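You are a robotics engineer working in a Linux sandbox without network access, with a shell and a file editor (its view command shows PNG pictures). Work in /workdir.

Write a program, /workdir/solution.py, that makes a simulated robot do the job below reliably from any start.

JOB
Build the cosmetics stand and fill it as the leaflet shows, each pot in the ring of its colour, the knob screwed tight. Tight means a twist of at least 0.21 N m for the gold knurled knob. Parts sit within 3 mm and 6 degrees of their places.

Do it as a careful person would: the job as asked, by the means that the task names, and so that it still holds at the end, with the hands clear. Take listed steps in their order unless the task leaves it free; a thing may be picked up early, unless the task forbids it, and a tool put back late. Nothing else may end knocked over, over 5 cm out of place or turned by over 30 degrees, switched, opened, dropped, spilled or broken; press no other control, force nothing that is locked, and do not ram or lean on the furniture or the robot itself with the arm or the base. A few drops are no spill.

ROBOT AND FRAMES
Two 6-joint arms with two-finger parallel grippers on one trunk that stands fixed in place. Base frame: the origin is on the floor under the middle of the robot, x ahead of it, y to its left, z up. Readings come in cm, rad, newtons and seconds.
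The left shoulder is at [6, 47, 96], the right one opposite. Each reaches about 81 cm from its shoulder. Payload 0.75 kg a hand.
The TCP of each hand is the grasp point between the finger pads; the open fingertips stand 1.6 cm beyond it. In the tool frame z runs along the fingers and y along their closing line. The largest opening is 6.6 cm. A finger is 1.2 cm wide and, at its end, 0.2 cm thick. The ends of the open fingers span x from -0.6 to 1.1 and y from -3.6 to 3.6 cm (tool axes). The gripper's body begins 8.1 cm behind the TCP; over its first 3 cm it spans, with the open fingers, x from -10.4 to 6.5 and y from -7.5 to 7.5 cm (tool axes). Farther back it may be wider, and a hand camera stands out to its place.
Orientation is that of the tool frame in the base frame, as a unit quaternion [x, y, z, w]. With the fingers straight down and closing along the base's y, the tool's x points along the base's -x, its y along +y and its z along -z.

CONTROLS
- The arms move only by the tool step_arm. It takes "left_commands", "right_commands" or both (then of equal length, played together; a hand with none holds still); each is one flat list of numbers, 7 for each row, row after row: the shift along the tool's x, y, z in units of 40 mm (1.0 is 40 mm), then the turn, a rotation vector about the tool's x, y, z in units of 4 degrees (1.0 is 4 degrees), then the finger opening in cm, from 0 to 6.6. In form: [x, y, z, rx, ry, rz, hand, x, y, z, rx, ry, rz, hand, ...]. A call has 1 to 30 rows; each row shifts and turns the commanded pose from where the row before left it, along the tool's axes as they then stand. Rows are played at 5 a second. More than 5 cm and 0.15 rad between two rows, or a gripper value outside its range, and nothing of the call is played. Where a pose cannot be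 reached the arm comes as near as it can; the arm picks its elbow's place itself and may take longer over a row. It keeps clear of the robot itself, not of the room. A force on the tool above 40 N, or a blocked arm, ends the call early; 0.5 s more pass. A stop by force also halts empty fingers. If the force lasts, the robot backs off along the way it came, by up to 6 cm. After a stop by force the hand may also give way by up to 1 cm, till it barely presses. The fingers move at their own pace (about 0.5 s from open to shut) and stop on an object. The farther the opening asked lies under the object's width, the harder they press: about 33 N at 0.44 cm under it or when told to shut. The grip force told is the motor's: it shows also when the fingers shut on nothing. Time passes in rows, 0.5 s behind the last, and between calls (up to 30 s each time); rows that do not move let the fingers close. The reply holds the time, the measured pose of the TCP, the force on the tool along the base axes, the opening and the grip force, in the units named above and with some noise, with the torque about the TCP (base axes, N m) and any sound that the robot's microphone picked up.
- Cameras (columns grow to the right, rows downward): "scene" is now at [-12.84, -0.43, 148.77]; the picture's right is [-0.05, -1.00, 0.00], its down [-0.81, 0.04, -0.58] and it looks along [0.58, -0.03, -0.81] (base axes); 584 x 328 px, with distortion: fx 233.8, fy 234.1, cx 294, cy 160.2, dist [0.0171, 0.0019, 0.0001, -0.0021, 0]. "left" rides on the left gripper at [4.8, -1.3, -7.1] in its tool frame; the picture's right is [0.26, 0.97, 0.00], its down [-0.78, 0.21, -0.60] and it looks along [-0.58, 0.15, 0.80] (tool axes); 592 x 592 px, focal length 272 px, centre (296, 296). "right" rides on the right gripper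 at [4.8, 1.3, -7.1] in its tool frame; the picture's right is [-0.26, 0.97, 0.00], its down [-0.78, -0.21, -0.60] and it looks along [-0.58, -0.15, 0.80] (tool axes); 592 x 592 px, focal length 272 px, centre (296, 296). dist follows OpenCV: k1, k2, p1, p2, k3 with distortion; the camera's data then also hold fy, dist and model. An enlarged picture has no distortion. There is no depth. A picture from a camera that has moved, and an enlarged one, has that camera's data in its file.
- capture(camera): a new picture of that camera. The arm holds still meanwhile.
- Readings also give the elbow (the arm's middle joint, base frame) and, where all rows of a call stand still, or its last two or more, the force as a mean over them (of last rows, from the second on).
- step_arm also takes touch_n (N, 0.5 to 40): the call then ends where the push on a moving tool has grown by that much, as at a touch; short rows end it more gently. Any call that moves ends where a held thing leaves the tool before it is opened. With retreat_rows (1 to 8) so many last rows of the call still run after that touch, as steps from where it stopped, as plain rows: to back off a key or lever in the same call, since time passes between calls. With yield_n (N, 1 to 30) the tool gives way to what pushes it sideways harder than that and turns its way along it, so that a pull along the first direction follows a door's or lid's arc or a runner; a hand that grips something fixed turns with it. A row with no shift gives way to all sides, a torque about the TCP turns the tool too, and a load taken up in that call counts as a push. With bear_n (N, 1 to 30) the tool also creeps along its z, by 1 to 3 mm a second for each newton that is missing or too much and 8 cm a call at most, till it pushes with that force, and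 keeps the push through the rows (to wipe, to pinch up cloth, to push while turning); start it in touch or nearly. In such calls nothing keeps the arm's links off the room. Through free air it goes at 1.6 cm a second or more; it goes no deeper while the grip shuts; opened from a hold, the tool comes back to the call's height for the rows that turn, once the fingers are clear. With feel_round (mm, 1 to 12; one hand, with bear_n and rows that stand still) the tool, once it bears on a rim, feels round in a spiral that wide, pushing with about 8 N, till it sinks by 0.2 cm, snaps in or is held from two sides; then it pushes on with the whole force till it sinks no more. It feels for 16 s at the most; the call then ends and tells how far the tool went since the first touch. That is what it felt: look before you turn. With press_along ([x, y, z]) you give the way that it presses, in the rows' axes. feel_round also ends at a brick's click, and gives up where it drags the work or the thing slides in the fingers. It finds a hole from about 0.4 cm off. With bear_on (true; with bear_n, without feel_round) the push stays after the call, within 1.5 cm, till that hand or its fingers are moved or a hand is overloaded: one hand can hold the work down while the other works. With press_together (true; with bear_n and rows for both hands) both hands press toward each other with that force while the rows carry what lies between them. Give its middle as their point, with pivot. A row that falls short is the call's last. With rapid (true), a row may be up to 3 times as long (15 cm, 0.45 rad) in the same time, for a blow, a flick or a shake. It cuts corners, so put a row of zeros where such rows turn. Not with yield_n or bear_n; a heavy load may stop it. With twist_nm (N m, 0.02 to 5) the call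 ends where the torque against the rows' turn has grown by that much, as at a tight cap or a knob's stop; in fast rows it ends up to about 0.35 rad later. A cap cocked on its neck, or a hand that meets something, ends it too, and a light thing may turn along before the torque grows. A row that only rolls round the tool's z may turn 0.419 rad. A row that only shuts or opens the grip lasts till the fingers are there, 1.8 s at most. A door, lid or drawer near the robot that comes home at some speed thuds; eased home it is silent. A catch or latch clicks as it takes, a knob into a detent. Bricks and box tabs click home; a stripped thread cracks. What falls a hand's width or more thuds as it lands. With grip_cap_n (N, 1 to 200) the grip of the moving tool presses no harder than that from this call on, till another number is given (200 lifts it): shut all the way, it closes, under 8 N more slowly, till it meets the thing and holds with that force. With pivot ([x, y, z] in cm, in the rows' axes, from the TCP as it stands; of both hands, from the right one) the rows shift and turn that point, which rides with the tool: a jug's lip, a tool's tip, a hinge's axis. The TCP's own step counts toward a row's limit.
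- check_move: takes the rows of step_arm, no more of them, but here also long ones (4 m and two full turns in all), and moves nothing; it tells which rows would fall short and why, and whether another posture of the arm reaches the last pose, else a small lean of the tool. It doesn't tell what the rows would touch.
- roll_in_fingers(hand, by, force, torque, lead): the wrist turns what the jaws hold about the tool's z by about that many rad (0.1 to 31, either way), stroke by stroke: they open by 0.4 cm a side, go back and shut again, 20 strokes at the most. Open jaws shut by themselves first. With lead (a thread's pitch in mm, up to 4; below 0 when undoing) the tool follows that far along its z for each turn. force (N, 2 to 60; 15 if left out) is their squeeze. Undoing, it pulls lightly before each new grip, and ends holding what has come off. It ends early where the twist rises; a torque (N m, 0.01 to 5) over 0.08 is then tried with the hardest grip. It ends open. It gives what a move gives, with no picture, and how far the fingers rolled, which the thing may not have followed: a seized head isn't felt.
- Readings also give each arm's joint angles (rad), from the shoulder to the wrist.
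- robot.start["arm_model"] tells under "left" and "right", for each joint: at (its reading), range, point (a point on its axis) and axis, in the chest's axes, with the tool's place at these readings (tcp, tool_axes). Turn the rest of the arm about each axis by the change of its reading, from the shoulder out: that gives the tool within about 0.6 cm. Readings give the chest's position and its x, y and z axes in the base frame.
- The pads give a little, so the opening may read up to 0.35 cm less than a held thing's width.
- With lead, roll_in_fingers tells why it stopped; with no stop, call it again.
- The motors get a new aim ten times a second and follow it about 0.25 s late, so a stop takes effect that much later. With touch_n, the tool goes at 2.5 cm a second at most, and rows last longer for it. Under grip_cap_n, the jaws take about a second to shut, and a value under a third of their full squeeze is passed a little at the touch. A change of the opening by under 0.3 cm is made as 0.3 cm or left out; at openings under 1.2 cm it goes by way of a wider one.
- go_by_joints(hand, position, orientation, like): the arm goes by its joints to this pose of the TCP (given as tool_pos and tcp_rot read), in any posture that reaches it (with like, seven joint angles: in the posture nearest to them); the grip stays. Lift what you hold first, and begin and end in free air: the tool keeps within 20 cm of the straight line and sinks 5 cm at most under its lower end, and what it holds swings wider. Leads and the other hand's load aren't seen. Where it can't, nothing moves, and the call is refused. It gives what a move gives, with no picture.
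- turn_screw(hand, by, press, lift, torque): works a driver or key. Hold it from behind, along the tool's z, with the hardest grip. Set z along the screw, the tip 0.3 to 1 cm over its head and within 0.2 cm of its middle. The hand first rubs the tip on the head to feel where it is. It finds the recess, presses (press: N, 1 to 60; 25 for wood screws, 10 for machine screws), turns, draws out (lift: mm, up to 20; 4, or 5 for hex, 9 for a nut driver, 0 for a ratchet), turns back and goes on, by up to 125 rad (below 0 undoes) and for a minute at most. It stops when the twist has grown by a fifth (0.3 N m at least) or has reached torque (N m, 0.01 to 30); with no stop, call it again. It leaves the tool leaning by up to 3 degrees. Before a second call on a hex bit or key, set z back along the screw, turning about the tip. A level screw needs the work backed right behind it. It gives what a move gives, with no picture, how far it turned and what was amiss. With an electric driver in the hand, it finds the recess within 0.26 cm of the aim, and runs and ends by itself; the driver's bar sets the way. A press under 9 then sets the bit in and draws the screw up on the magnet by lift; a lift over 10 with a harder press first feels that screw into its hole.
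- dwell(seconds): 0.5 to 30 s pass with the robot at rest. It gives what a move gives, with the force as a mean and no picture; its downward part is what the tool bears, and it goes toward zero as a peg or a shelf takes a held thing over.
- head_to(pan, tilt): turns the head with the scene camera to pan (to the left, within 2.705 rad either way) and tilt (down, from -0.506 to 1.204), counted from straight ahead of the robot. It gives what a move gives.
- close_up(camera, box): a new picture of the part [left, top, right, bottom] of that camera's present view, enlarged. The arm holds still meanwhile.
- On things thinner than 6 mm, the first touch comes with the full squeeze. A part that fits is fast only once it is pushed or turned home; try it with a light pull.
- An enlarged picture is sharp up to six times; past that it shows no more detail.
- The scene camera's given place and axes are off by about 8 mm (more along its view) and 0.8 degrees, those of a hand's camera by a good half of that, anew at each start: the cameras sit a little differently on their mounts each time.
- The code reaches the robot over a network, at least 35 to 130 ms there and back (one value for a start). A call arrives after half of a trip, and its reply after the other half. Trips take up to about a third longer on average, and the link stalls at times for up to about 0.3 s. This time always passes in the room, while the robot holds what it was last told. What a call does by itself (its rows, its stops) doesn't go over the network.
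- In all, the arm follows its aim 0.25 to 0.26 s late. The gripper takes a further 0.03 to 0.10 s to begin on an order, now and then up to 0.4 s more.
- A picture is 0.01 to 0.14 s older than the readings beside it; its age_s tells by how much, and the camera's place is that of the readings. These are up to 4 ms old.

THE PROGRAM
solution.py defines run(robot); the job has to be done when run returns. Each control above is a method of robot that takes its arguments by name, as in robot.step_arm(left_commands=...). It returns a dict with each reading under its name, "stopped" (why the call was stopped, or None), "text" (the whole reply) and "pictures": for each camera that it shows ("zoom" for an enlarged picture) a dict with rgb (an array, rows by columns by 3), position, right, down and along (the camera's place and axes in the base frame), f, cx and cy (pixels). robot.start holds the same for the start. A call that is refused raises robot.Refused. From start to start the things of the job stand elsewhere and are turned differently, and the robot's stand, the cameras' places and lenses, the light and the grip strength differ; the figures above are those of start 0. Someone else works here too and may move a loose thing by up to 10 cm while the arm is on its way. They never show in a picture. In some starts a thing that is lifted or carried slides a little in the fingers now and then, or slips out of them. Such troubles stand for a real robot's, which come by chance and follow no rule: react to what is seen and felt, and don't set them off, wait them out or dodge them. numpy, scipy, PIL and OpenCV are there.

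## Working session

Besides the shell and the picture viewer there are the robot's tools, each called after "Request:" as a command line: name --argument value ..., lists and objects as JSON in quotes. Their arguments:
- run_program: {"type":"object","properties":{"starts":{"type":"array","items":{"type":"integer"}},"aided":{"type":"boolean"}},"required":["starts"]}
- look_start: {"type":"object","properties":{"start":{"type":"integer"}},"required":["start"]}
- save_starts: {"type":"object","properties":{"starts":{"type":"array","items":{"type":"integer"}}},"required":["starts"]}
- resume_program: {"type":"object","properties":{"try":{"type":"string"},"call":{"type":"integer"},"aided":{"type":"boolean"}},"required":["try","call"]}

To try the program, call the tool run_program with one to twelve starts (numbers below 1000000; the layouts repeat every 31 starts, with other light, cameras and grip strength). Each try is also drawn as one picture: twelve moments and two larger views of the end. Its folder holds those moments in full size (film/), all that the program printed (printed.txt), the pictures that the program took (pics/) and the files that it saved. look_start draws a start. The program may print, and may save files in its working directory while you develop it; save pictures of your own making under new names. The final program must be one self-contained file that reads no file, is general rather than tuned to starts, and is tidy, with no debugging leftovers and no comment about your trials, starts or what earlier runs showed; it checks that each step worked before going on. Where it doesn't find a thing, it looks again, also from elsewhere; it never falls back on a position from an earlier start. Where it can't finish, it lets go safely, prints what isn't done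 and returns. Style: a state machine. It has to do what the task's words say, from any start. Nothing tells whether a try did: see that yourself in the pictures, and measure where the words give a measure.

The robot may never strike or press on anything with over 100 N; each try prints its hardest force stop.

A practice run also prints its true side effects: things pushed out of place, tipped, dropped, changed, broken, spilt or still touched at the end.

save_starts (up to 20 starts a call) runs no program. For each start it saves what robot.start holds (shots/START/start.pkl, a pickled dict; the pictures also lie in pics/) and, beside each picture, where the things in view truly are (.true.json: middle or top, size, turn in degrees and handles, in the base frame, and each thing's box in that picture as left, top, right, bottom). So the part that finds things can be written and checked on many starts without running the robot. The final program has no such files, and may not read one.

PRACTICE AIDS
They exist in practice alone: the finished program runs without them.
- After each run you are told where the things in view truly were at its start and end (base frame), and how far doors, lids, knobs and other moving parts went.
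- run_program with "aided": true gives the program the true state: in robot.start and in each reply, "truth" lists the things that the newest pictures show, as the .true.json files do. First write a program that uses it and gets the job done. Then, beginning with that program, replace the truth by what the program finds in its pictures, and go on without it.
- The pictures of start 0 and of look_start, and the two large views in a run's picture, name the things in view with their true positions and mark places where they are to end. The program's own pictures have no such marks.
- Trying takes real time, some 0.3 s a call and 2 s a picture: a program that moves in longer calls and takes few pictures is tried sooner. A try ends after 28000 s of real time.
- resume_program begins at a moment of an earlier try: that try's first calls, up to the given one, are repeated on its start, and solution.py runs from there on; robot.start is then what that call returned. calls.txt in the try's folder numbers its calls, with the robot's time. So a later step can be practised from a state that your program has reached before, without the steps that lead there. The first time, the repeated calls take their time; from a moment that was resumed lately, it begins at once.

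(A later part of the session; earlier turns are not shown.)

```bash
cd /workdir && cat src/h_plan.py
```

```text
# ------------------------------------------------------------------ planning

@dataclass(eq=False)
class Visit:
    """How an arm takes a part up from a pose, or leaves it there."""
    arm: Arm
    grip: Grip
    place: np.ndarray     # the part's pose, turned about its axis to suit the grip
    rise: float           # the loaded hand goes this far straight up from there, or comes down by it
    back: np.ndarray      # the empty hand goes this way from there, or comes by it
    opening: float
    cost: float

    @property
    def tool(self):
        return self.place @ self.grip.tool

    @property
    def near(self):
        return shift(*self.back) @ self.tool

    @property
    def above(self):
        return shift(z=self.rise) @ self.tool


@dataclass(eq=False)
class Move:
    """A thing's way from one pose to another in one grip: onto the stand, or else onto the mat."""
    thing: Thing
    pick: Visit
    put: Visit
    onto_stand: bool

    @property
    def cost(self):
        return self.pick.grip.cost + 2 * self.thing.failures[self.pick.grip] + self.pick.cost + self.put.cost


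def cheapest(options):
    return min(filter(None, options), key=lambda option: option.cost, default=None)


def line(tool, move, spacing=2.0):
    """Poses along a straight shift."""
    return np.array([shift(*part) @ tool for part in np.linspace(0 * move, move, int(norm(move) / spacing) + 2)])


class Planner:
    """Finds grips, moves and routes in the world as it is known."""

    LEAST_GAP, GOOD_GAP, ROUTE_GAP, STAND_GAP = 0.2, 0.75, 1.5, 3.0
    APPROACH, GATE, LIFT = 7.0, 2.2, 4.0

    def __init__(self, world, arms, picks=None):
        self.world, self.arms, self.picks = world, arms, {} if picks is None else picks

    def solids(self, arm, *without):
        parked = [(Shape(other.bulk(other.park, Arm.OPEN)), np.eye(4)) for other in self.arms if other is not arm]
        return self.world.solids(without) + parked

    @staticmethod
    def gap(arm, postures, opening, solids, load=()):
        return World.clearance(np.concatenate([arm.bulk(q, opening, load) for q in postures]), solids)

    @staticmethod
    def strain(arm, tools):
        """How awkward each tool pose is: far out, with a twisted wrist or with one finger under the other."""
        q, span = arm.posture(tools), np.linalg.norm(arm.wrist(tools), axis=-1)
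        cost = 0.2 * (span - 54).clip(0) + np.abs(q) @ (0, 0, 0, 0.5, 0, 0.3) + 10 * np.abs(tools[..., 2, 1])
        return np.where(arm.reaches(tools, 0.5), cost, np.inf)

    def way_in(self, arm, grip, place, rise, solids, body, loaded):
        """The best way for the empty hand to a part (its body) and away, given the gap that the loaded hand has."""
        tool, options = place @ grip.tool, []
        for back, room in product((-tool[:3, 2], UP), (1.6, 0.8)):
            opening, tools = min(grip.width + room, Arm.OPEN), line(tool, back * self.APPROACH)
            if arm.reaches(tools).all():
                gap = min(loaded, self.gap(arm, arm.posture(tools), opening, solids + body))
                if gap > self.LEAST_GAP:
                    cost = 4 * max(self.GOOD_GAP - gap, 0)
                    options.append(Visit(arm, grip, place, rise, back * self.APPROACH, opening, cost))
                if gap > min(self.GOOD_GAP, loaded - 0.02):
                    break
        return cheapest(options)

    def visit(self, arm, thing, grip, place, rise):
        """The best way for an arm to hold a part at a place with this grip, or None."""
        places, best, solids = place @ thing.kind.turns, None, self.solids(arm, thing)
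        tools = places @ grip.tool
        strains = np.maximum(self.strain(arm, tools), self.strain(arm, shift(z=rise) @ tools))
        for k in np.argsort(strains):
            if strains[k] >= (best.cost - 0.2 if best else np.inf):
                break
            loaded = self.gap(arm, arm.posture(line(tools[k], UP * rise)), grip.width, solids)
            if loaded > self.LEAST_GAP:
                option = self.way_in(arm, grip, places[k], rise, solids, [(thing.kind.shape, places[k])], loaded)
                if option:
                    option.cost += strains[k]
                    best = cheapest([best, option])
        return best

    def pick(self, arm, thing, grip):
        if (arm, thing, grip) not in self.picks:
            local = inverse(self.world.foot.pose) @ thing.pose
            on_stand = norm(local[:2, 3]) < FOOT.radius - 1
            rise = max(thing.kind.mouths[0][1] + self.GATE - local[2, 3], self.LIFT) if on_stand else self.LIFT
            self.picks[arm, thing, grip] = self.visit(arm, thing, grip, thing.pose, rise)
        return self.picks[arm, thing, grip]

    def put(self, arm, thing, grip, seat):
        """The best way to a seat on the stand; the knob needs an upright tool to be turned."""
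        if thing.kind is KNOB and lean_of(grip.tool) < 172 * DEG:
            return None
        place = shift(z=thing.kind.drop) @ self.world.foot.pose @ seat
        return self.visit(arm, thing, grip, place, thing.kind.depth - thing.kind.drop + self.GATE)

    def move(self, thing, put, onto_stand):
        """The best move of a thing, given what finds the way to its goal for an arm and a grip."""
        best = None
        for grip, arm in product(thing.kind.grips, self.arms):
            if not best or grip.cost < best.cost - 1:
                pick = self.pick(arm, thing, grip)
                goal = pick and put(arm, grip)
                if goal:
                    best = cheapest([best, Move(thing, pick, goal, onto_stand)])
        return best

    def onto_stand(self, things):
        """For each free seat that can be served, the best move of one of the things to it."""
        moves = []
        for kind in dict.fromkeys(thing.kind for thing in things):
            alike = [thing for thing in things if thing.kind is kind]
            for seat in self.world.seats(kind):
                put = cache(lambda arm, grip: self.put(arm, alike[0], grip, seat))
                moves.append(cheapest(self.move(thing, put, True) for thing in alike))
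        return list(filter(None, moves))

    # ---- moving the stand

    def distances(self, spots):
        return np.array([np.linalg.norm((spots - arm.base[:3, 3])[:, :2], axis=1) for arm in self.arms])

    def room(self, spots, *without):
        """How much room the stand would have all round at these places."""
        return np.linalg.norm((spots[:, None] - self.world.clutter(*without))[..., :2], axis=2).min(1) - FOOT.radius

    def open_spots(self, *without):
        """The places to which the stand can go straight, and what speaks against each."""
        here, world = self.world.foot.pose[:3, 3], self.world
        grid = level_grid(np.arange(-9, 7.6, 1.5), np.arange(-30, 30.1, 1.5), 0).reshape(-1, 3)
        spots = np.r_[[here], apply(world.mat, grid)]
        points = (world.clutter(*without) - here)[:, :2]
        ways = (spots - here)[:, None, :2]
        along = ((points * ways).sum(2) / ((ways ** 2).sum(2) + 1e-9)).clip(0, 1)
        gaps = np.linalg.norm(points - along[..., None] * ways, axis=2)
        spots = spots[(gaps > np.minimum(FOOT.radius + 1.5, np.linalg.norm(points, axis=1) - 0.05)).all(1)]
        return spots, 0.05 * np.linalg.norm(spots - here, axis=1) - self.room(spots, *without).clip(max=self.STAND_GAP)

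    def stand_spots(self, *without):
        """Of the open places for the stand: the best for both arms, and the best for each."""
        spots, toll = self.open_spots(*without)
        far = self.distances(spots)
        return [spots[np.argmin(cost + toll)] for cost in (far.max(0).clip(56), *np.abs(far - 48.5))]

    def side_spots(self):
        """The open places that lie nearest to some points all round the stand."""
        spots, toll = self.open_spots()
        around = self.world.foot.pose[:3, 3] + [turn[:3, 0] * radius for turn in TURNS[::3] for radius in (4, 9)]
        return [spots[np.argmin(np.linalg.norm(spots - point, axis=1) + toll)] for point in around]

    def roomy_spot(self):
        """A place close to the stand's own at which it has room all round, and stays well on the mat."""
        moves = level_grid(np.arange(-1.2, 1.3, 0.6), np.arange(-1.2, 1.3, 0.6), 0).reshape(-1, 3)
        spots = self.world.foot.pose[:3, 3] + moves
        over_edge = np.array([self.world.off_mat(spot)[0] + 6 for spot in spots]).clip(0)
        return spots[np.argmin(0.4 * np.linalg.norm(moves, axis=1) + over_edge - self.room(spots).clip(max=self.STAND_GAP))]

    def stand_move(self, options, rise):
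        """The first free one of some moves of the stand, each an arm, a grip and the places along the way."""
        foot = self.world.foot
        for arm, grip, places in options:
            room, solids = self.room(places[:, :3, 3]), self.solids(arm, foot)
            if room.min() > min(1.2, room[0] - 0.1):
                loaded = self.gap(arm, arm.posture(places @ grip.tool), grip.width, solids)
                ends = [self.way_in(arm, grip, place, rise, solids, self.world.with_foot_at(
                    place @ inverse(places[0]) @ foot.pose).things(self.world.loose), loaded) for place in places[[0, -1]]]
                if all(ends):
                    return Move(foot, *ends, False)
        return None

    def haul(self, goal):
        """A move of the stand by its post; a heavy stand is carried by the waist and the wrist alone."""
        light, ends, options = self.world.is_light, np.array([self.world.foot.pose, goal]), []
        rise, spare = (3.4, 0.5) if light else (1.9, 2.5)
        turns = np.array([spin(a * DEG) for a in range(0, 360, 4)])
        for grip, arm in product(FOOT.grips, self.arms):
            tools = shift(z=rise) @ ends[:, None] @ turns @ grip.tool
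            stretch = 0.0 if light else np.ptp(np.linalg.norm(arm.wrist(tools), axis=-1), axis=0)
            cost = grip.cost + 2 * self.world.foot.failures[grip] + self.strain(arm, tools).max(0) + 2 * stretch
            cost[(stretch > 0.6) | ~arm.reaches(tools, spare).all(0)] = np.inf
            for k in np.argsort(cost)[:3]:
                if cost[k] < np.inf:
                    path = np.array([arm.arc(*tools[:, k], share) for share in np.linspace(0, 1, 11)])
                    if arm.reaches(path, 0.5).all() and np.abs(np.diff(arm.posture(path), axis=0)).max() < 0.8:
                        options.append((cost[k], arm, grip, shift(z=-rise) @ path @ inverse(grip.tool)))
        return self.stand_move((option[1:] for option in sorted(options, key=lambda option: option[0])), rise)

    def push(self, goal):
        """A move of the stand by a push on its rim."""
        here = self.world.foot.pose
        way = (goal - here)[:3, 3]
        path = line(here @ spin(bearing(way) - yaw_of(here)), way)
        options = [(grip.cost + 2 * self.world.foot.failures[grip] + self.strain(arm, path @ grip.tool).max(),
                    arm, grip, path) for grip, arm in product(PUSHES, self.arms)]
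        return self.stand_move((option[1:] for option in sorted(options, key=lambda option: option[0])
                                if option[0] < np.inf), 0)

    def toward(self, goal):
        """A move of the stand to a pose, or else part of the way there; a heavy stand is first turned, then pushed."""
        here = self.world.foot.pose
        goals = [blend(here, goal, share) for share in (1, 0.8, 0.65, 0.5, 0.4, 0.3)]
        if self.world.is_light:
            moves = map(self.haul, goals)
        elif apart(here, goal)[1] > 0.1:
            moves = (self.haul(pose(goal[:3, :3], spot)) for goal, spot in product(goals, (self.roomy_spot(), here[:3, 3])))
        else:
            moves = map(self.push, goals)
        return next(filter(None, moves), None)

    def gain(self, *without):
        """How much nearer to the farther arm the stand could come, if some things were not in its way."""
        now, then = self.distances(np.array([self.world.foot.pose[:3, 3], self.stand_spots(*without)[0]])).max(0)
        return now - then

    def forward(self, things):
        """Moves that bring the stand to where both arms reach it best, or clear its way there."""
        world = self.world
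        if self.gain() > 2.5:
            yield self.toward(pose(world.foot.pose[:3, :3], self.stand_spots()[0]))
        if self.gain(*world.loose) > 2.5:
            spot = self.stand_spots(*world.loose)[0]
            blocking = [t for t in world.loose if t.pose is not None and t.kind not in (DIVIDER, WASHER)
                        and norm((t.pose[:3, 3] - spot)[:2]) < FOOT.radius + 1.5 + t.kind.radius]
            yield cheapest(self.onto_stand([thing for thing in things if thing in blocking]))
            for thing in blocking if world.seated(COLUMN) else []:
                yield self.aside(thing, lambda then: norm(thing.pose[:3, 3] - spot) > FOOT.radius + 4 + thing.kind.radius)

    def other_stand(self, worth, spots, turns=(0,)):
        """A move of the stand toward the pose that is worth the most to a planner that sees it there, if anything."""
        here, options = self.world.foot.pose, []
        places = [(spot, turns, 0.3) for spot in np.unique(spots, axis=0) if norm(spot - here[:3, 3]) > 2]
        for spot, angles, toll in [(self.roomy_spot(), list(filter(None, turns)), 0.0)] + places:
            picks = {}
            for turn in angles:
                goal = pose(rot_z(turn) @ here[:3, :3], spot)
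                value = worth(Planner(self.world.with_foot_at(goal), self.arms, picks))
                if value > 0:
                    options.append((0.3 * abs(turn) + 0.01 * apart(here, goal)[0] + toll - value, goal))
        return next(filter(None, (self.toward(goal) for _, goal in sorted(options, key=lambda option: option[0]))), None)

    # ---- setting a part down elsewhere

    def rests(self, thing, may_lie):
        """Free poses on the mat or before it, well within an arm's reach: upright, or lying with the top not toward that arm."""
        world, kind = self.world, thing.kind
        size = max(kind.radius, kind.height / 2 * may_lie)
        edge = MAT_HALF - max(kind.radius, kind.height / 2) - 1
        grid = level_grid(np.linspace(-edge[0], edge[0], 9), np.linspace(-edge[1], edge[1], 25), 0)
        if size < 2.2:
            grid = np.r_[grid, grid[:1] * (0, 1, 0) + (-MAT_HALF[0] - 3.3, 0, TABLE - MAT)]
        spots = apply(world.mat, grid.reshape(-1, 3))
        room = np.linalg.norm((spots[:, None] - world.clutter(thing))[..., :2], axis=2).min(1)
        room = np.minimum(room, world.PLATFORM.distance(spots) - 3)
        room = np.minimum(room, np.linalg.norm(spots - world.foot.pose[:3, 3], axis=1) - FOOT.radius) - size
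        far, upright, lying = self.distances(spots), [], []
        for arm, distance in zip(self.arms, far):
            for cost in (np.abs(distance - 48), np.maximum(distance + 12, far.max(0)), np.abs(distance - 38)):
                cost = np.where(room > 2.5, cost - 2 * room.clip(max=7), np.inf)
                for _ in range(2):
                    k = cost.argmin()
                    if cost[k] < np.inf:
                        upright += [pose(rot_z(a), spots[k]) for a in ([0, 0.5, 1.0] if kind.folds else [0])]
                        for a in bearing(spots[k] - arm.base[:3, 3]) + np.array([0, 1.3, -1.3]):
                            rot = rot_z(a) @ rot_y(np.pi / 2)
                            lying.append(pose(rot, spots[k] + UP * kind.radius - rot @ UP * kind.height / 2))
                    cost[np.linalg.norm(spots - spots[k], axis=1) < 6] = np.inf
        return upright + (lying if may_lie and kind.can_lie else [])

    def aside(self, thing, helps, may_lie=True):
        """A move of a thing to a place on the mat from which it helps, as judged by a planner that sees it there."""
        start = thing.pose
        for rest in self.rests(thing, may_lie and lean_of(thing.pose) > 1):
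            move = self.move(thing, lambda arm, grip: self.visit(arm, thing, grip, rest, self.LIFT), False)
            if move:
                thing.pose = rest
                helped = helps(Planner(self.world, self.arms))
                thing.pose = start
                if helped:
                    return move
        return None

    def stand_up(self, thing):
        return self.aside(thing, lambda then: then.can_pick(thing), False)

    def from_hand(self, move, grip, may_seat):
        """A new goal for a part that is held in this grip: a seat if it may have one, or else a place on the mat."""
        world, thing, arm = self.world, move.thing, move.pick.arm
        seats = world.seats(thing.kind) if may_seat and thing in world.due() else []
        options = [(put, True) for put in [cheapest(self.put(arm, thing, grip, seat) for seat in seats)]]
        rests = chain([] if thing.kind.can_lie else [move.pick.place], self.rests(thing, True), [move.pick.place])
        for put, onto_stand in chain(options, ((self.visit(arm, thing, grip, r, self.LIFT), False) for r in rests)):
            if put and self.route(arm, arm.joints, arm.posture(put.above), grip.width, thing, inverse(grip.tool)):
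                return Move(thing, move.pick, put, onto_stand)
        return None

    # ---- what to do next

    def can_pick(self, thing):
        return any(self.pick(arm, thing, grip) for grip, arm in product(thing.kind.grips, self.arms))

    def can_put(self, thing):
        return any(self.put(arm, thing, grip, seat)
                   for seat, grip, arm in product(self.world.seats(thing.kind), thing.kind.grips[:4], self.arms))

    def merit(self, things):
        return sum(1 - 0.08 * move.cost for move in self.onto_stand(things))

    def next_moves(self, things):
        """Moves that bring one of the things nearer to its seat, the better ones first; None for those that fail."""
        if self.world.is_light:
            yield from self.forward(things)
        yield from sorted(self.onto_stand(things), key=lambda move: move.cost)
        free, spots = [thing for thing in things if self.can_pick(thing)], self.stand_spots()
        standing = [thing for thing in free if lean_of(thing.pose) < 1]
        turns = np.arange(-150, 181, 30) * DEG if things[0].kind.folds or things[0].kind in (*POTS, LIPSTICK) else [0]
        if standing:
            yield self.other_stand(lambda then: then.merit(standing), spots, turns)
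        for thing in free:
            if thing not in standing:
                yield self.stand_up(thing)
                yield self.aside(thing, lambda then: then.onto_stand([thing]) or then.stand_up(thing))
            if self.can_put(thing):
                yield self.aside(thing, lambda then: then.onto_stand([thing]))
            else:
                yield self.other_stand(lambda then: then.can_put(thing), spots, turns)
        for thing in things:
            others = [t for t in self.world.loose if t is not thing and t.pose is not None]
            for other in sorted(others, key=lambda t: apart(t.pose, thing.pose)[0])[:3]:
                yield self.aside(other, lambda then: then.can_pick(thing) and thing not in free or then.onto_stand([thing]))
        yield self.other_stand(lambda then: sum(map(then.can_pick, things)) - len(free) + then.merit(things), self.side_spots())

    # ---- routes

    def route(self, arm, start, goal, opening, thing=None, hold=None):
        """Postures that take an arm, with a thing that it may hold, up from its place, over the parts and down again."""
        solids = self.solids(arm, thing)
        above = solids + [(World.LAYER, self.world.mat)]
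        load = np.insert(apply(hold, thing.kind.outline), 3, 0.2, axis=1) if thing else ()

        def length(*postures):
            return np.linalg.norm(np.diff(postures, axis=0) * (60, 60, 40, 20, 25, 15), axis=1).sum()

        def gap(a, b, among):
            return self.gap(arm, np.linspace(a, b, int(length(a, b) / 2.5) + 2), opening, among, load)

        def ways_up(q, shifts):
            tool, least, found = arm.tool(q), min(gap(q, q, solids) - 0.2, self.ROUTE_GAP), []
            for move in shifts:
                raised = shift(*rot_z(q[0]) @ move) @ tool
                p = arm.posture(raised)
                if (not any(move) or arm.reaches(raised)) and gap(p, p, above) > self.ROUTE_GAP:
                    found.append((p, cache(lambda p=p: gap(q, p, solids) > least)))
            return found

        for shifts in (((0, -3, -8), (0,), (0, 4, 8, 13, 19, 26)), ((0, -5, -14), (-8, 0, 8), (0, 7, 15))):
            ends = product(ways_up(start, product(*shifts)), ways_up(goal, product(*shifts)))
            routes = [([start, a, *via, b, goal], free_a, free_b)
                      for (a, free_a), (b, free_b) in ends for via in ([], [arm.park])]
            for postures, free_a, free_b in sorted(routes, key=lambda route: length(*route[0])):
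                over = zip(postures[1:-2], postures[2:-1])
                if free_a() and free_b() and all(gap(a, b, above) > self.ROUTE_GAP for a, b in over):
                    return [b for a, b in zip(postures, postures[1:]) if length(a, b) > 0.1] or [goal]
        return None

    def has_routes(self, move):
        """Whether the arm finds its ways to a move's start, and on from there."""
        pick, put, arm = move.pick, move.put, move.pick.arm
        near, lifted, gate = arm.posture(np.array([pick.near, pick.above, put.above]))
        return bool(self.route(arm, arm.park, near, pick.opening) and (
            move.thing is self.world.foot
            or self.route(arm, lifted, gate, pick.grip.width, move.thing, inverse(pick.grip.tool))))

    def next_move(self, things):
        return next((move for move in self.next_moves(things) if move and self.has_routes(move)), None)
```

```bash
cd /workdir && cat src/c_parts.py
```

```text
# ------------------------------------------------------------------ the parts
# A part's frame stands at the middle of its base, with z up its axis.

TABLE, MAT = 74.0, 75.0
MAT_HALF = np.array([15.45, 38.95])
RACKS = np.array([(8.6, y, 0) for y in (-15.0, -19.0, -23.0, -27.0)])
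RAILS = np.array([-2.2, 16.0, 0.7])
RING_CIRCLE, SOCKET_CIRCLE = 5.7, 5.0
PLATE, SQUARE_TOP, POST_TOP = 0.99, 10.19, 20.58
DIVIDER_MIDDLE = 5.24
FINGERTIP = 1.6


def diagonal(k, radius):
    return rot_z((k + 0.5) * np.pi / 2)[:2, 0] * radius


def add_pan(s, inner, outer, plate, rim, under=0.0, bore=0.0):
    s.tube(bore, outer - under, 0, plate, outline=False)
    s.tube(inner, outer, under, rim)
    for r, z in ((outer, rim), (inner, rim), (inner, max(plate, 0.5)), (outer, under)):
        s.circle(r, z)


def add_ring(s, inner, outer, low, high, at=(0, 0), chamfer=0.1):
    s.tube(inner, outer, low, high - chamfer, at)
    s.tube(inner + chamfer, outer, low, high, at, outline=False)
    for r, z in ((outer, high), (outer, low), (inner, low), (inner + chamfer, high), (inner, high - chamfer)):
        s.circle(r, z, at)


def add_square_hub(s, low, high):
    s.box((-1.3, -1.3, low), (1.3, 1.3, high))
    s.square(0.655, high)


def ring_points(k):
    """Points on top of one of the foot's coloured rings."""
    a = np.linspace(0, 2 * np.pi, 40)
    return np.c_[diagonal(k, RING_CIRCLE) + 2.27 * np.c_[np.cos(a), np.sin(a)], np.full(40, 1.59)]


def pan_shape():
    """What of the foot looks the same however it is turned."""
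    s = Shape()
    add_pan(s, 9.2, 9.5, PLATE, 2.08, 0.28)
    return s


def foot_shape():
    s = pan_shape()
    for k in range(4):
        add_ring(s, 2.064, 2.4, PLATE, 1.59, diagonal(k, RING_CIRCLE))
        for side in (1, -1):
            s.box((8.32, side * 0.255, PLATE), (9.12, side * 0.54, 1.96), k, "top side")
    s.box((-0.478, -0.478, PLATE), (0.478, 0.478, SQUARE_TOP))
    s.tube(0, 0.426, SQUARE_TOP, 18.59)
    s.tube(0, 0.398, 18.59, POST_TOP - 0.13)
    s.tube(0, 0.3, 18.59, POST_TOP, outline=False)
    for r, z in ((0.426, 18.59), (0.398, POST_TOP - 0.13), (0.3, POST_TOP)):
        s.circle(r, z)
    s.paint("white", (2.0, PLATE), (9.0, PLATE))
    return s


def column_shape():
    s = Shape()
    add_square_hub(s, 0, 7.0)
    for k in range(4):
        for side in (1, -1):
            s.box((1.3, side * 0.244, 0), (1.99, side * 0.549, 7.0), k)
    s.paint("white", (0.85, 7.0), (1.2, 7.0))
    return s


def pot_shape(colour):
    s = Shape()
    s.tube(0, 2.0, 0, 4.08)
    s.tube(0, 1.85, 0, 4.2, outline=False)
    for r, z in ((2.0, 0.05), (2.0, 1.0), (2.0, 2.32), (2.0, 2.87), (1.85, 4.2)):
        s.circle(r, z)
    s.paint(colour, (0.5, 4.2), (1.8, 4.2))
    s.paint(colour, (2.0, 2.5), (2.0, 4.0))
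    return s


def divider_shape():
    s = Shape()
    s.box((-3.8, -0.2, 0), (3.8, 0.2, 6.0))
    s.paints.append(("pale", np.array(list(product(np.linspace(-3.3, 3.3, 7), (-0.2, 0.2), (3.5, 4.5, 5.5, 6.0))))))
    return s


def tray_shape():
    s = Shape()
    add_pan(s, 6.93, 7.2, 0.5, 1.0, 0.2, 0.6)
    for k in range(4):
        add_ring(s, 1.04, 1.345, 0.5, 2.1, diagonal(k, SOCKET_CIRCLE))
    add_square_hub(s, 0.5, 2.6)
    s.paint("white", (2.0, 0.5), (6.8, 0.5))
    return s


def lipstick_shape():
    s = Shape()
    s.tube(0, 1.0, 0, 7.1)
    s.tube(0, 0.89, 0, 7.2, outline=False)
    for r, z in ((1.0, 0), (1.0, 2.6), (0.89, 7.2)):
        s.circle(r, z)
    s.paint("gold", (1.0, 0.2), (1.0, 2.4))
    s.paint("red", (1.0, 2.8), (1.0, 7.1))
    return s


def spacer_shape():
    s = Shape()
    add_ring(s, 0.47, 1.1, 0, 6.6)
    s.paint("gold", (1.1, 0.1), (1.1, 6.5))
    return s


def washer_shape():
    s = Shape()
    add_ring(s, 0.44, 1.2, 0, 0.4, chamfer=0.07)
    s.paint("white", (0.65, 0.4), (1.05, 0.4))
    return s


def dish_shape():
    s = Shape()
    add_pan(s, 5.045, 5.305, 0.39, 1.39, 0.48, 0.47)
    add_ring(s, 0.47, 1.3, 0.39, 1.59)
    s.paint("pink", (1.7, 0.6), (4.85, 0.6))
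    return s


def knob_shape():
    s = Shape()
    s.tube(0, 1.0, 0, 1.0)
    s.tube(0, 1.5, 1.0, 2.2)
    s.tube(0, 1.1, 2.2, 2.6, outline=False)
    for r, z in ((1.0, 0), (1.5, 1.0), (1.5, 2.2), (1.1, 2.6)):
        s.circle(r, z)
    s.paint("gold", (1.5, 1.05), (1.5, 2.15))
    s.paint("gold", (1.45, 2.25), (0.9, 2.6))
    return s


def mat_shape():
    s = Shape()
    s.box((*-MAT_HALF, TABLE - MAT), (*MAT_HALF, 0), edges="top")
    return s


def racks_shape():
    """The dividers' racks, in the mat's frame."""
    s = Shape()
    for middle, y, _ in RACKS:
        for x in (middle - 2.65, middle + 2.65):
            for side in (1, -1):
                s.box((x - 0.55, y + side * 0.25, 0), (x + 0.55, y + side * 0.55, 1.5), edges="")
    return s


def rails_shape():
    """The rails that bear the washer, in its frame."""
    s = Shape()
    for side in (1, -1):
        s.box((side * 0.55, -1.9, -RAILS[2]), (side * 0.85, 1.9, 0), edges="")
    return s


def block(a, b):
    s = Shape()
    s.box(a, b, edges="")
    return s


def room_shapes():
    """The table, the walls of its alcove and the room that the leaflet takes, in the mat's frame."""
    return [block((-22.5, -62, -9), (49, 62, TABLE - MAT)), block((-22.5, -75, -9), (60, -61.5, 150)),
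            block((-60, 61.5, -9), (60, 75, 150)), block((21, -36, -1), (49, 24, 30))]


def platform_shape():
    """The robot's own platform, in the base frame."""
    return block((-30, -60, 70), (17.5, 60, 83))


@dataclass(eq=False)
class Grip:
    """A way to hold a part: the tool's pose in the part's frame, and the part's width there."""
    tool: np.ndarray
    width: float
    cost: float


def grips(width, height, bite, tilts, x=0.0, about=0.0, roll=0.0, cost=0.0):
    """Grips that cross the part's axis at a height, a bite behind the fingertips; the first tilt is the best."""
    return [Grip(shift(x, 0, height) @ spin(about * DEG) @ pose(rot_y(np.pi - t * DEG)) @ spin(roll * DEG)
                 @ shift(z=bite - FINGERTIP), width, cost + 0.3 * k) for k, t in enumerate(tilts)]


@dataclass(eq=False)
class Kind:
    name: str
    shape: Shape
    folds: int            # turns about its axis that leave it the same; 0 for a round part
    colour: str
    patch: tuple          # the height and the radius of what has that colour
    level: float          # the height of its seat on the stand
    mouths: list          # for each guide on its way down to the seat: where on its x axis it enters, and how high
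    grips: list
    can_lie: bool = False
    drop: float = 0.0     # how far over its seat it is let go
    squeeze: float = 200  # the hardest grip, in N, that it is given
    play: tuple = (0.07, 0.07, 0.4)   # how near the hand has to bring it over a guide

    @property
    def radius(self):
        return float(self.shape.bounds[1, 0])

    @property
    def half_width(self):
        return float(self.shape.bounds[1, 1])

    @property
    def height(self):
        return float(self.shape.bounds[1, 2])

    @property
    def middle(self):
        return UP * min(self.height / 2, self.patch[0])

    @property
    def turns(self):
        return TURNS[::len(TURNS) // (self.folds or len(TURNS))]

    @property
    def depth(self):
        """How far it goes down from the first guide to its seat."""
        return self.mouths[0][1] - self.level

    @cached_property
    def outline(self):
        """Some points all over it."""
        return self.shape.marks[::max(len(self.shape.marks) // 110, 1), :3]

    def turned_like(self, place, other):
        """A pose that is the same as place to this part, turned about its axis to be nearest to another."""
        turn = yaw_of(inverse(place) @ other)
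        return place @ spin(turn - wrap(turn, 2 * np.pi / self.folds) if self.folds else turn)


TURNS = np.array([spin(a * DEG) for a in range(0, 360, 15)])
LYING = (55, 45, 62, -45, -55, 75, 90, -90, 110, -110, 125, -125)
ROUND_POST, SQUARE_POST = (0, POST_TOP), (0, SQUARE_TOP)
FOOT = Kind("foot", foot_shape(), 4, "white", (1.0, 8.0), 0, [],
            grips(0.8, 19.2, 1.3, (30, 15, 45, 0, 58)) + grips(0.8, 20.2, 0.5, (15, 0, 30, 45), cost=2))
PUSHES = [grip for about in (0, 25, -25, 50, -50)
          for grip in grips(0.0, 0.95, 0.0, (40, 50, 30, 60), x=-10.6, about=about, cost=abs(about) / 50)]
COLUMN = Kind("column", column_shape(), 4, "white", (7.0, 1.6), PLATE, [ROUND_POST, SQUARE_POST],
              grips(3.98, 5.5, 1.6, (57, 65, 73)) + grips(3.68, 5.5, 1.9, (57, 65, 73), about=45, cost=1.5)
              + grips(3.98, 5.5, 1.2, (30,) + LYING, cost=3), True)
POTS = [Kind(f"{colour} pot", pot_shape(colour), 0, colour, (3.8, 1.9), PLATE, [(0, 1.59)],
             grips(4.0, 3.2, 1.2, (30, 20, 42, 10, 52)) + grips(4.0, 2.7, 0.8, LYING, cost=2)
             + [grips(4.2, 2.1, 0.8, (90,), roll=roll, cost=6)[0] for roll in (90, -90)], True, squeeze=3.5)
        for colour in ("blue", "purple", "green", "yellow")]
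DIVIDER = Kind("divider", divider_shape(), 2, "pink", (6.0, 1.0), PLATE, [(-3.5, 7.99), (3.5, 2.08)],
               grips(0.4, 4.9, 1.4, (40, 50, 32, 60), x=-1.8) + grips(0.4, 5.1, 1.2, (40, 50, 60), x=-2.7, cost=2),
               play=(0.07, 0.025, 0.4))
TRAY = Kind("tray", tray_shape(), 4, "white", (0.5, 6.0), 7.99, [ROUND_POST, SQUARE_POST],
            grips(2.6, 1.95, 0.9, (35, 42, 28, 50)))
LIPSTICK = Kind("lipstick", lipstick_shape(), 0, "red", (4.9, 1.6), 8.49, [(0, 10.09)],
                grips(2.0, 5.8, 1.3, (35, 25, 45, 12, 55, 65)) + grips(2.0, 5.2, 0.45, LYING, cost=2), True, squeeze=12)
SPACER = Kind("spacer", spacer_shape(), 0, "gold", (3.3, 1.8), 10.59, [ROUND_POST],
              grips(2.2, 5.5, 1.3, (35, 45, 25, 55, 65, 75)) + grips(2.2, 5.0, 0.5, LYING, cost=2), True)
DISH = Kind("dish", dish_shape(), 0, "pink", (0.6, 4.8), 17.19, [ROUND_POST],
            grips(2.6, 1.4, 0.45, (28, 20, 36, 45, 52)))
WASHER = Kind("washer", washer_shape(), 0, "white", (0.4, 1.1), 18.79, [ROUND_POST],
              grips(2.4, 0.2, 0.3, (20, 10, 30, 40)), drop=0.7)
KNOB = Kind("knob", knob_shape(), 0, "gold", (1.8, 1.4), 19.19, [ROUND_POST],
            grips(3.0, 1.6, 0.9, (0,)) + grips(3.0, 1.6, 0.7, (30, 42, 52), cost=1), drop=0.8)
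LEAFLET = [[COLUMN], POTS, [DIVIDER] * 4, [TRAY], [LIPSTICK] * 4, [SPACER], [DISH], [WASHER], [KNOB]]
```

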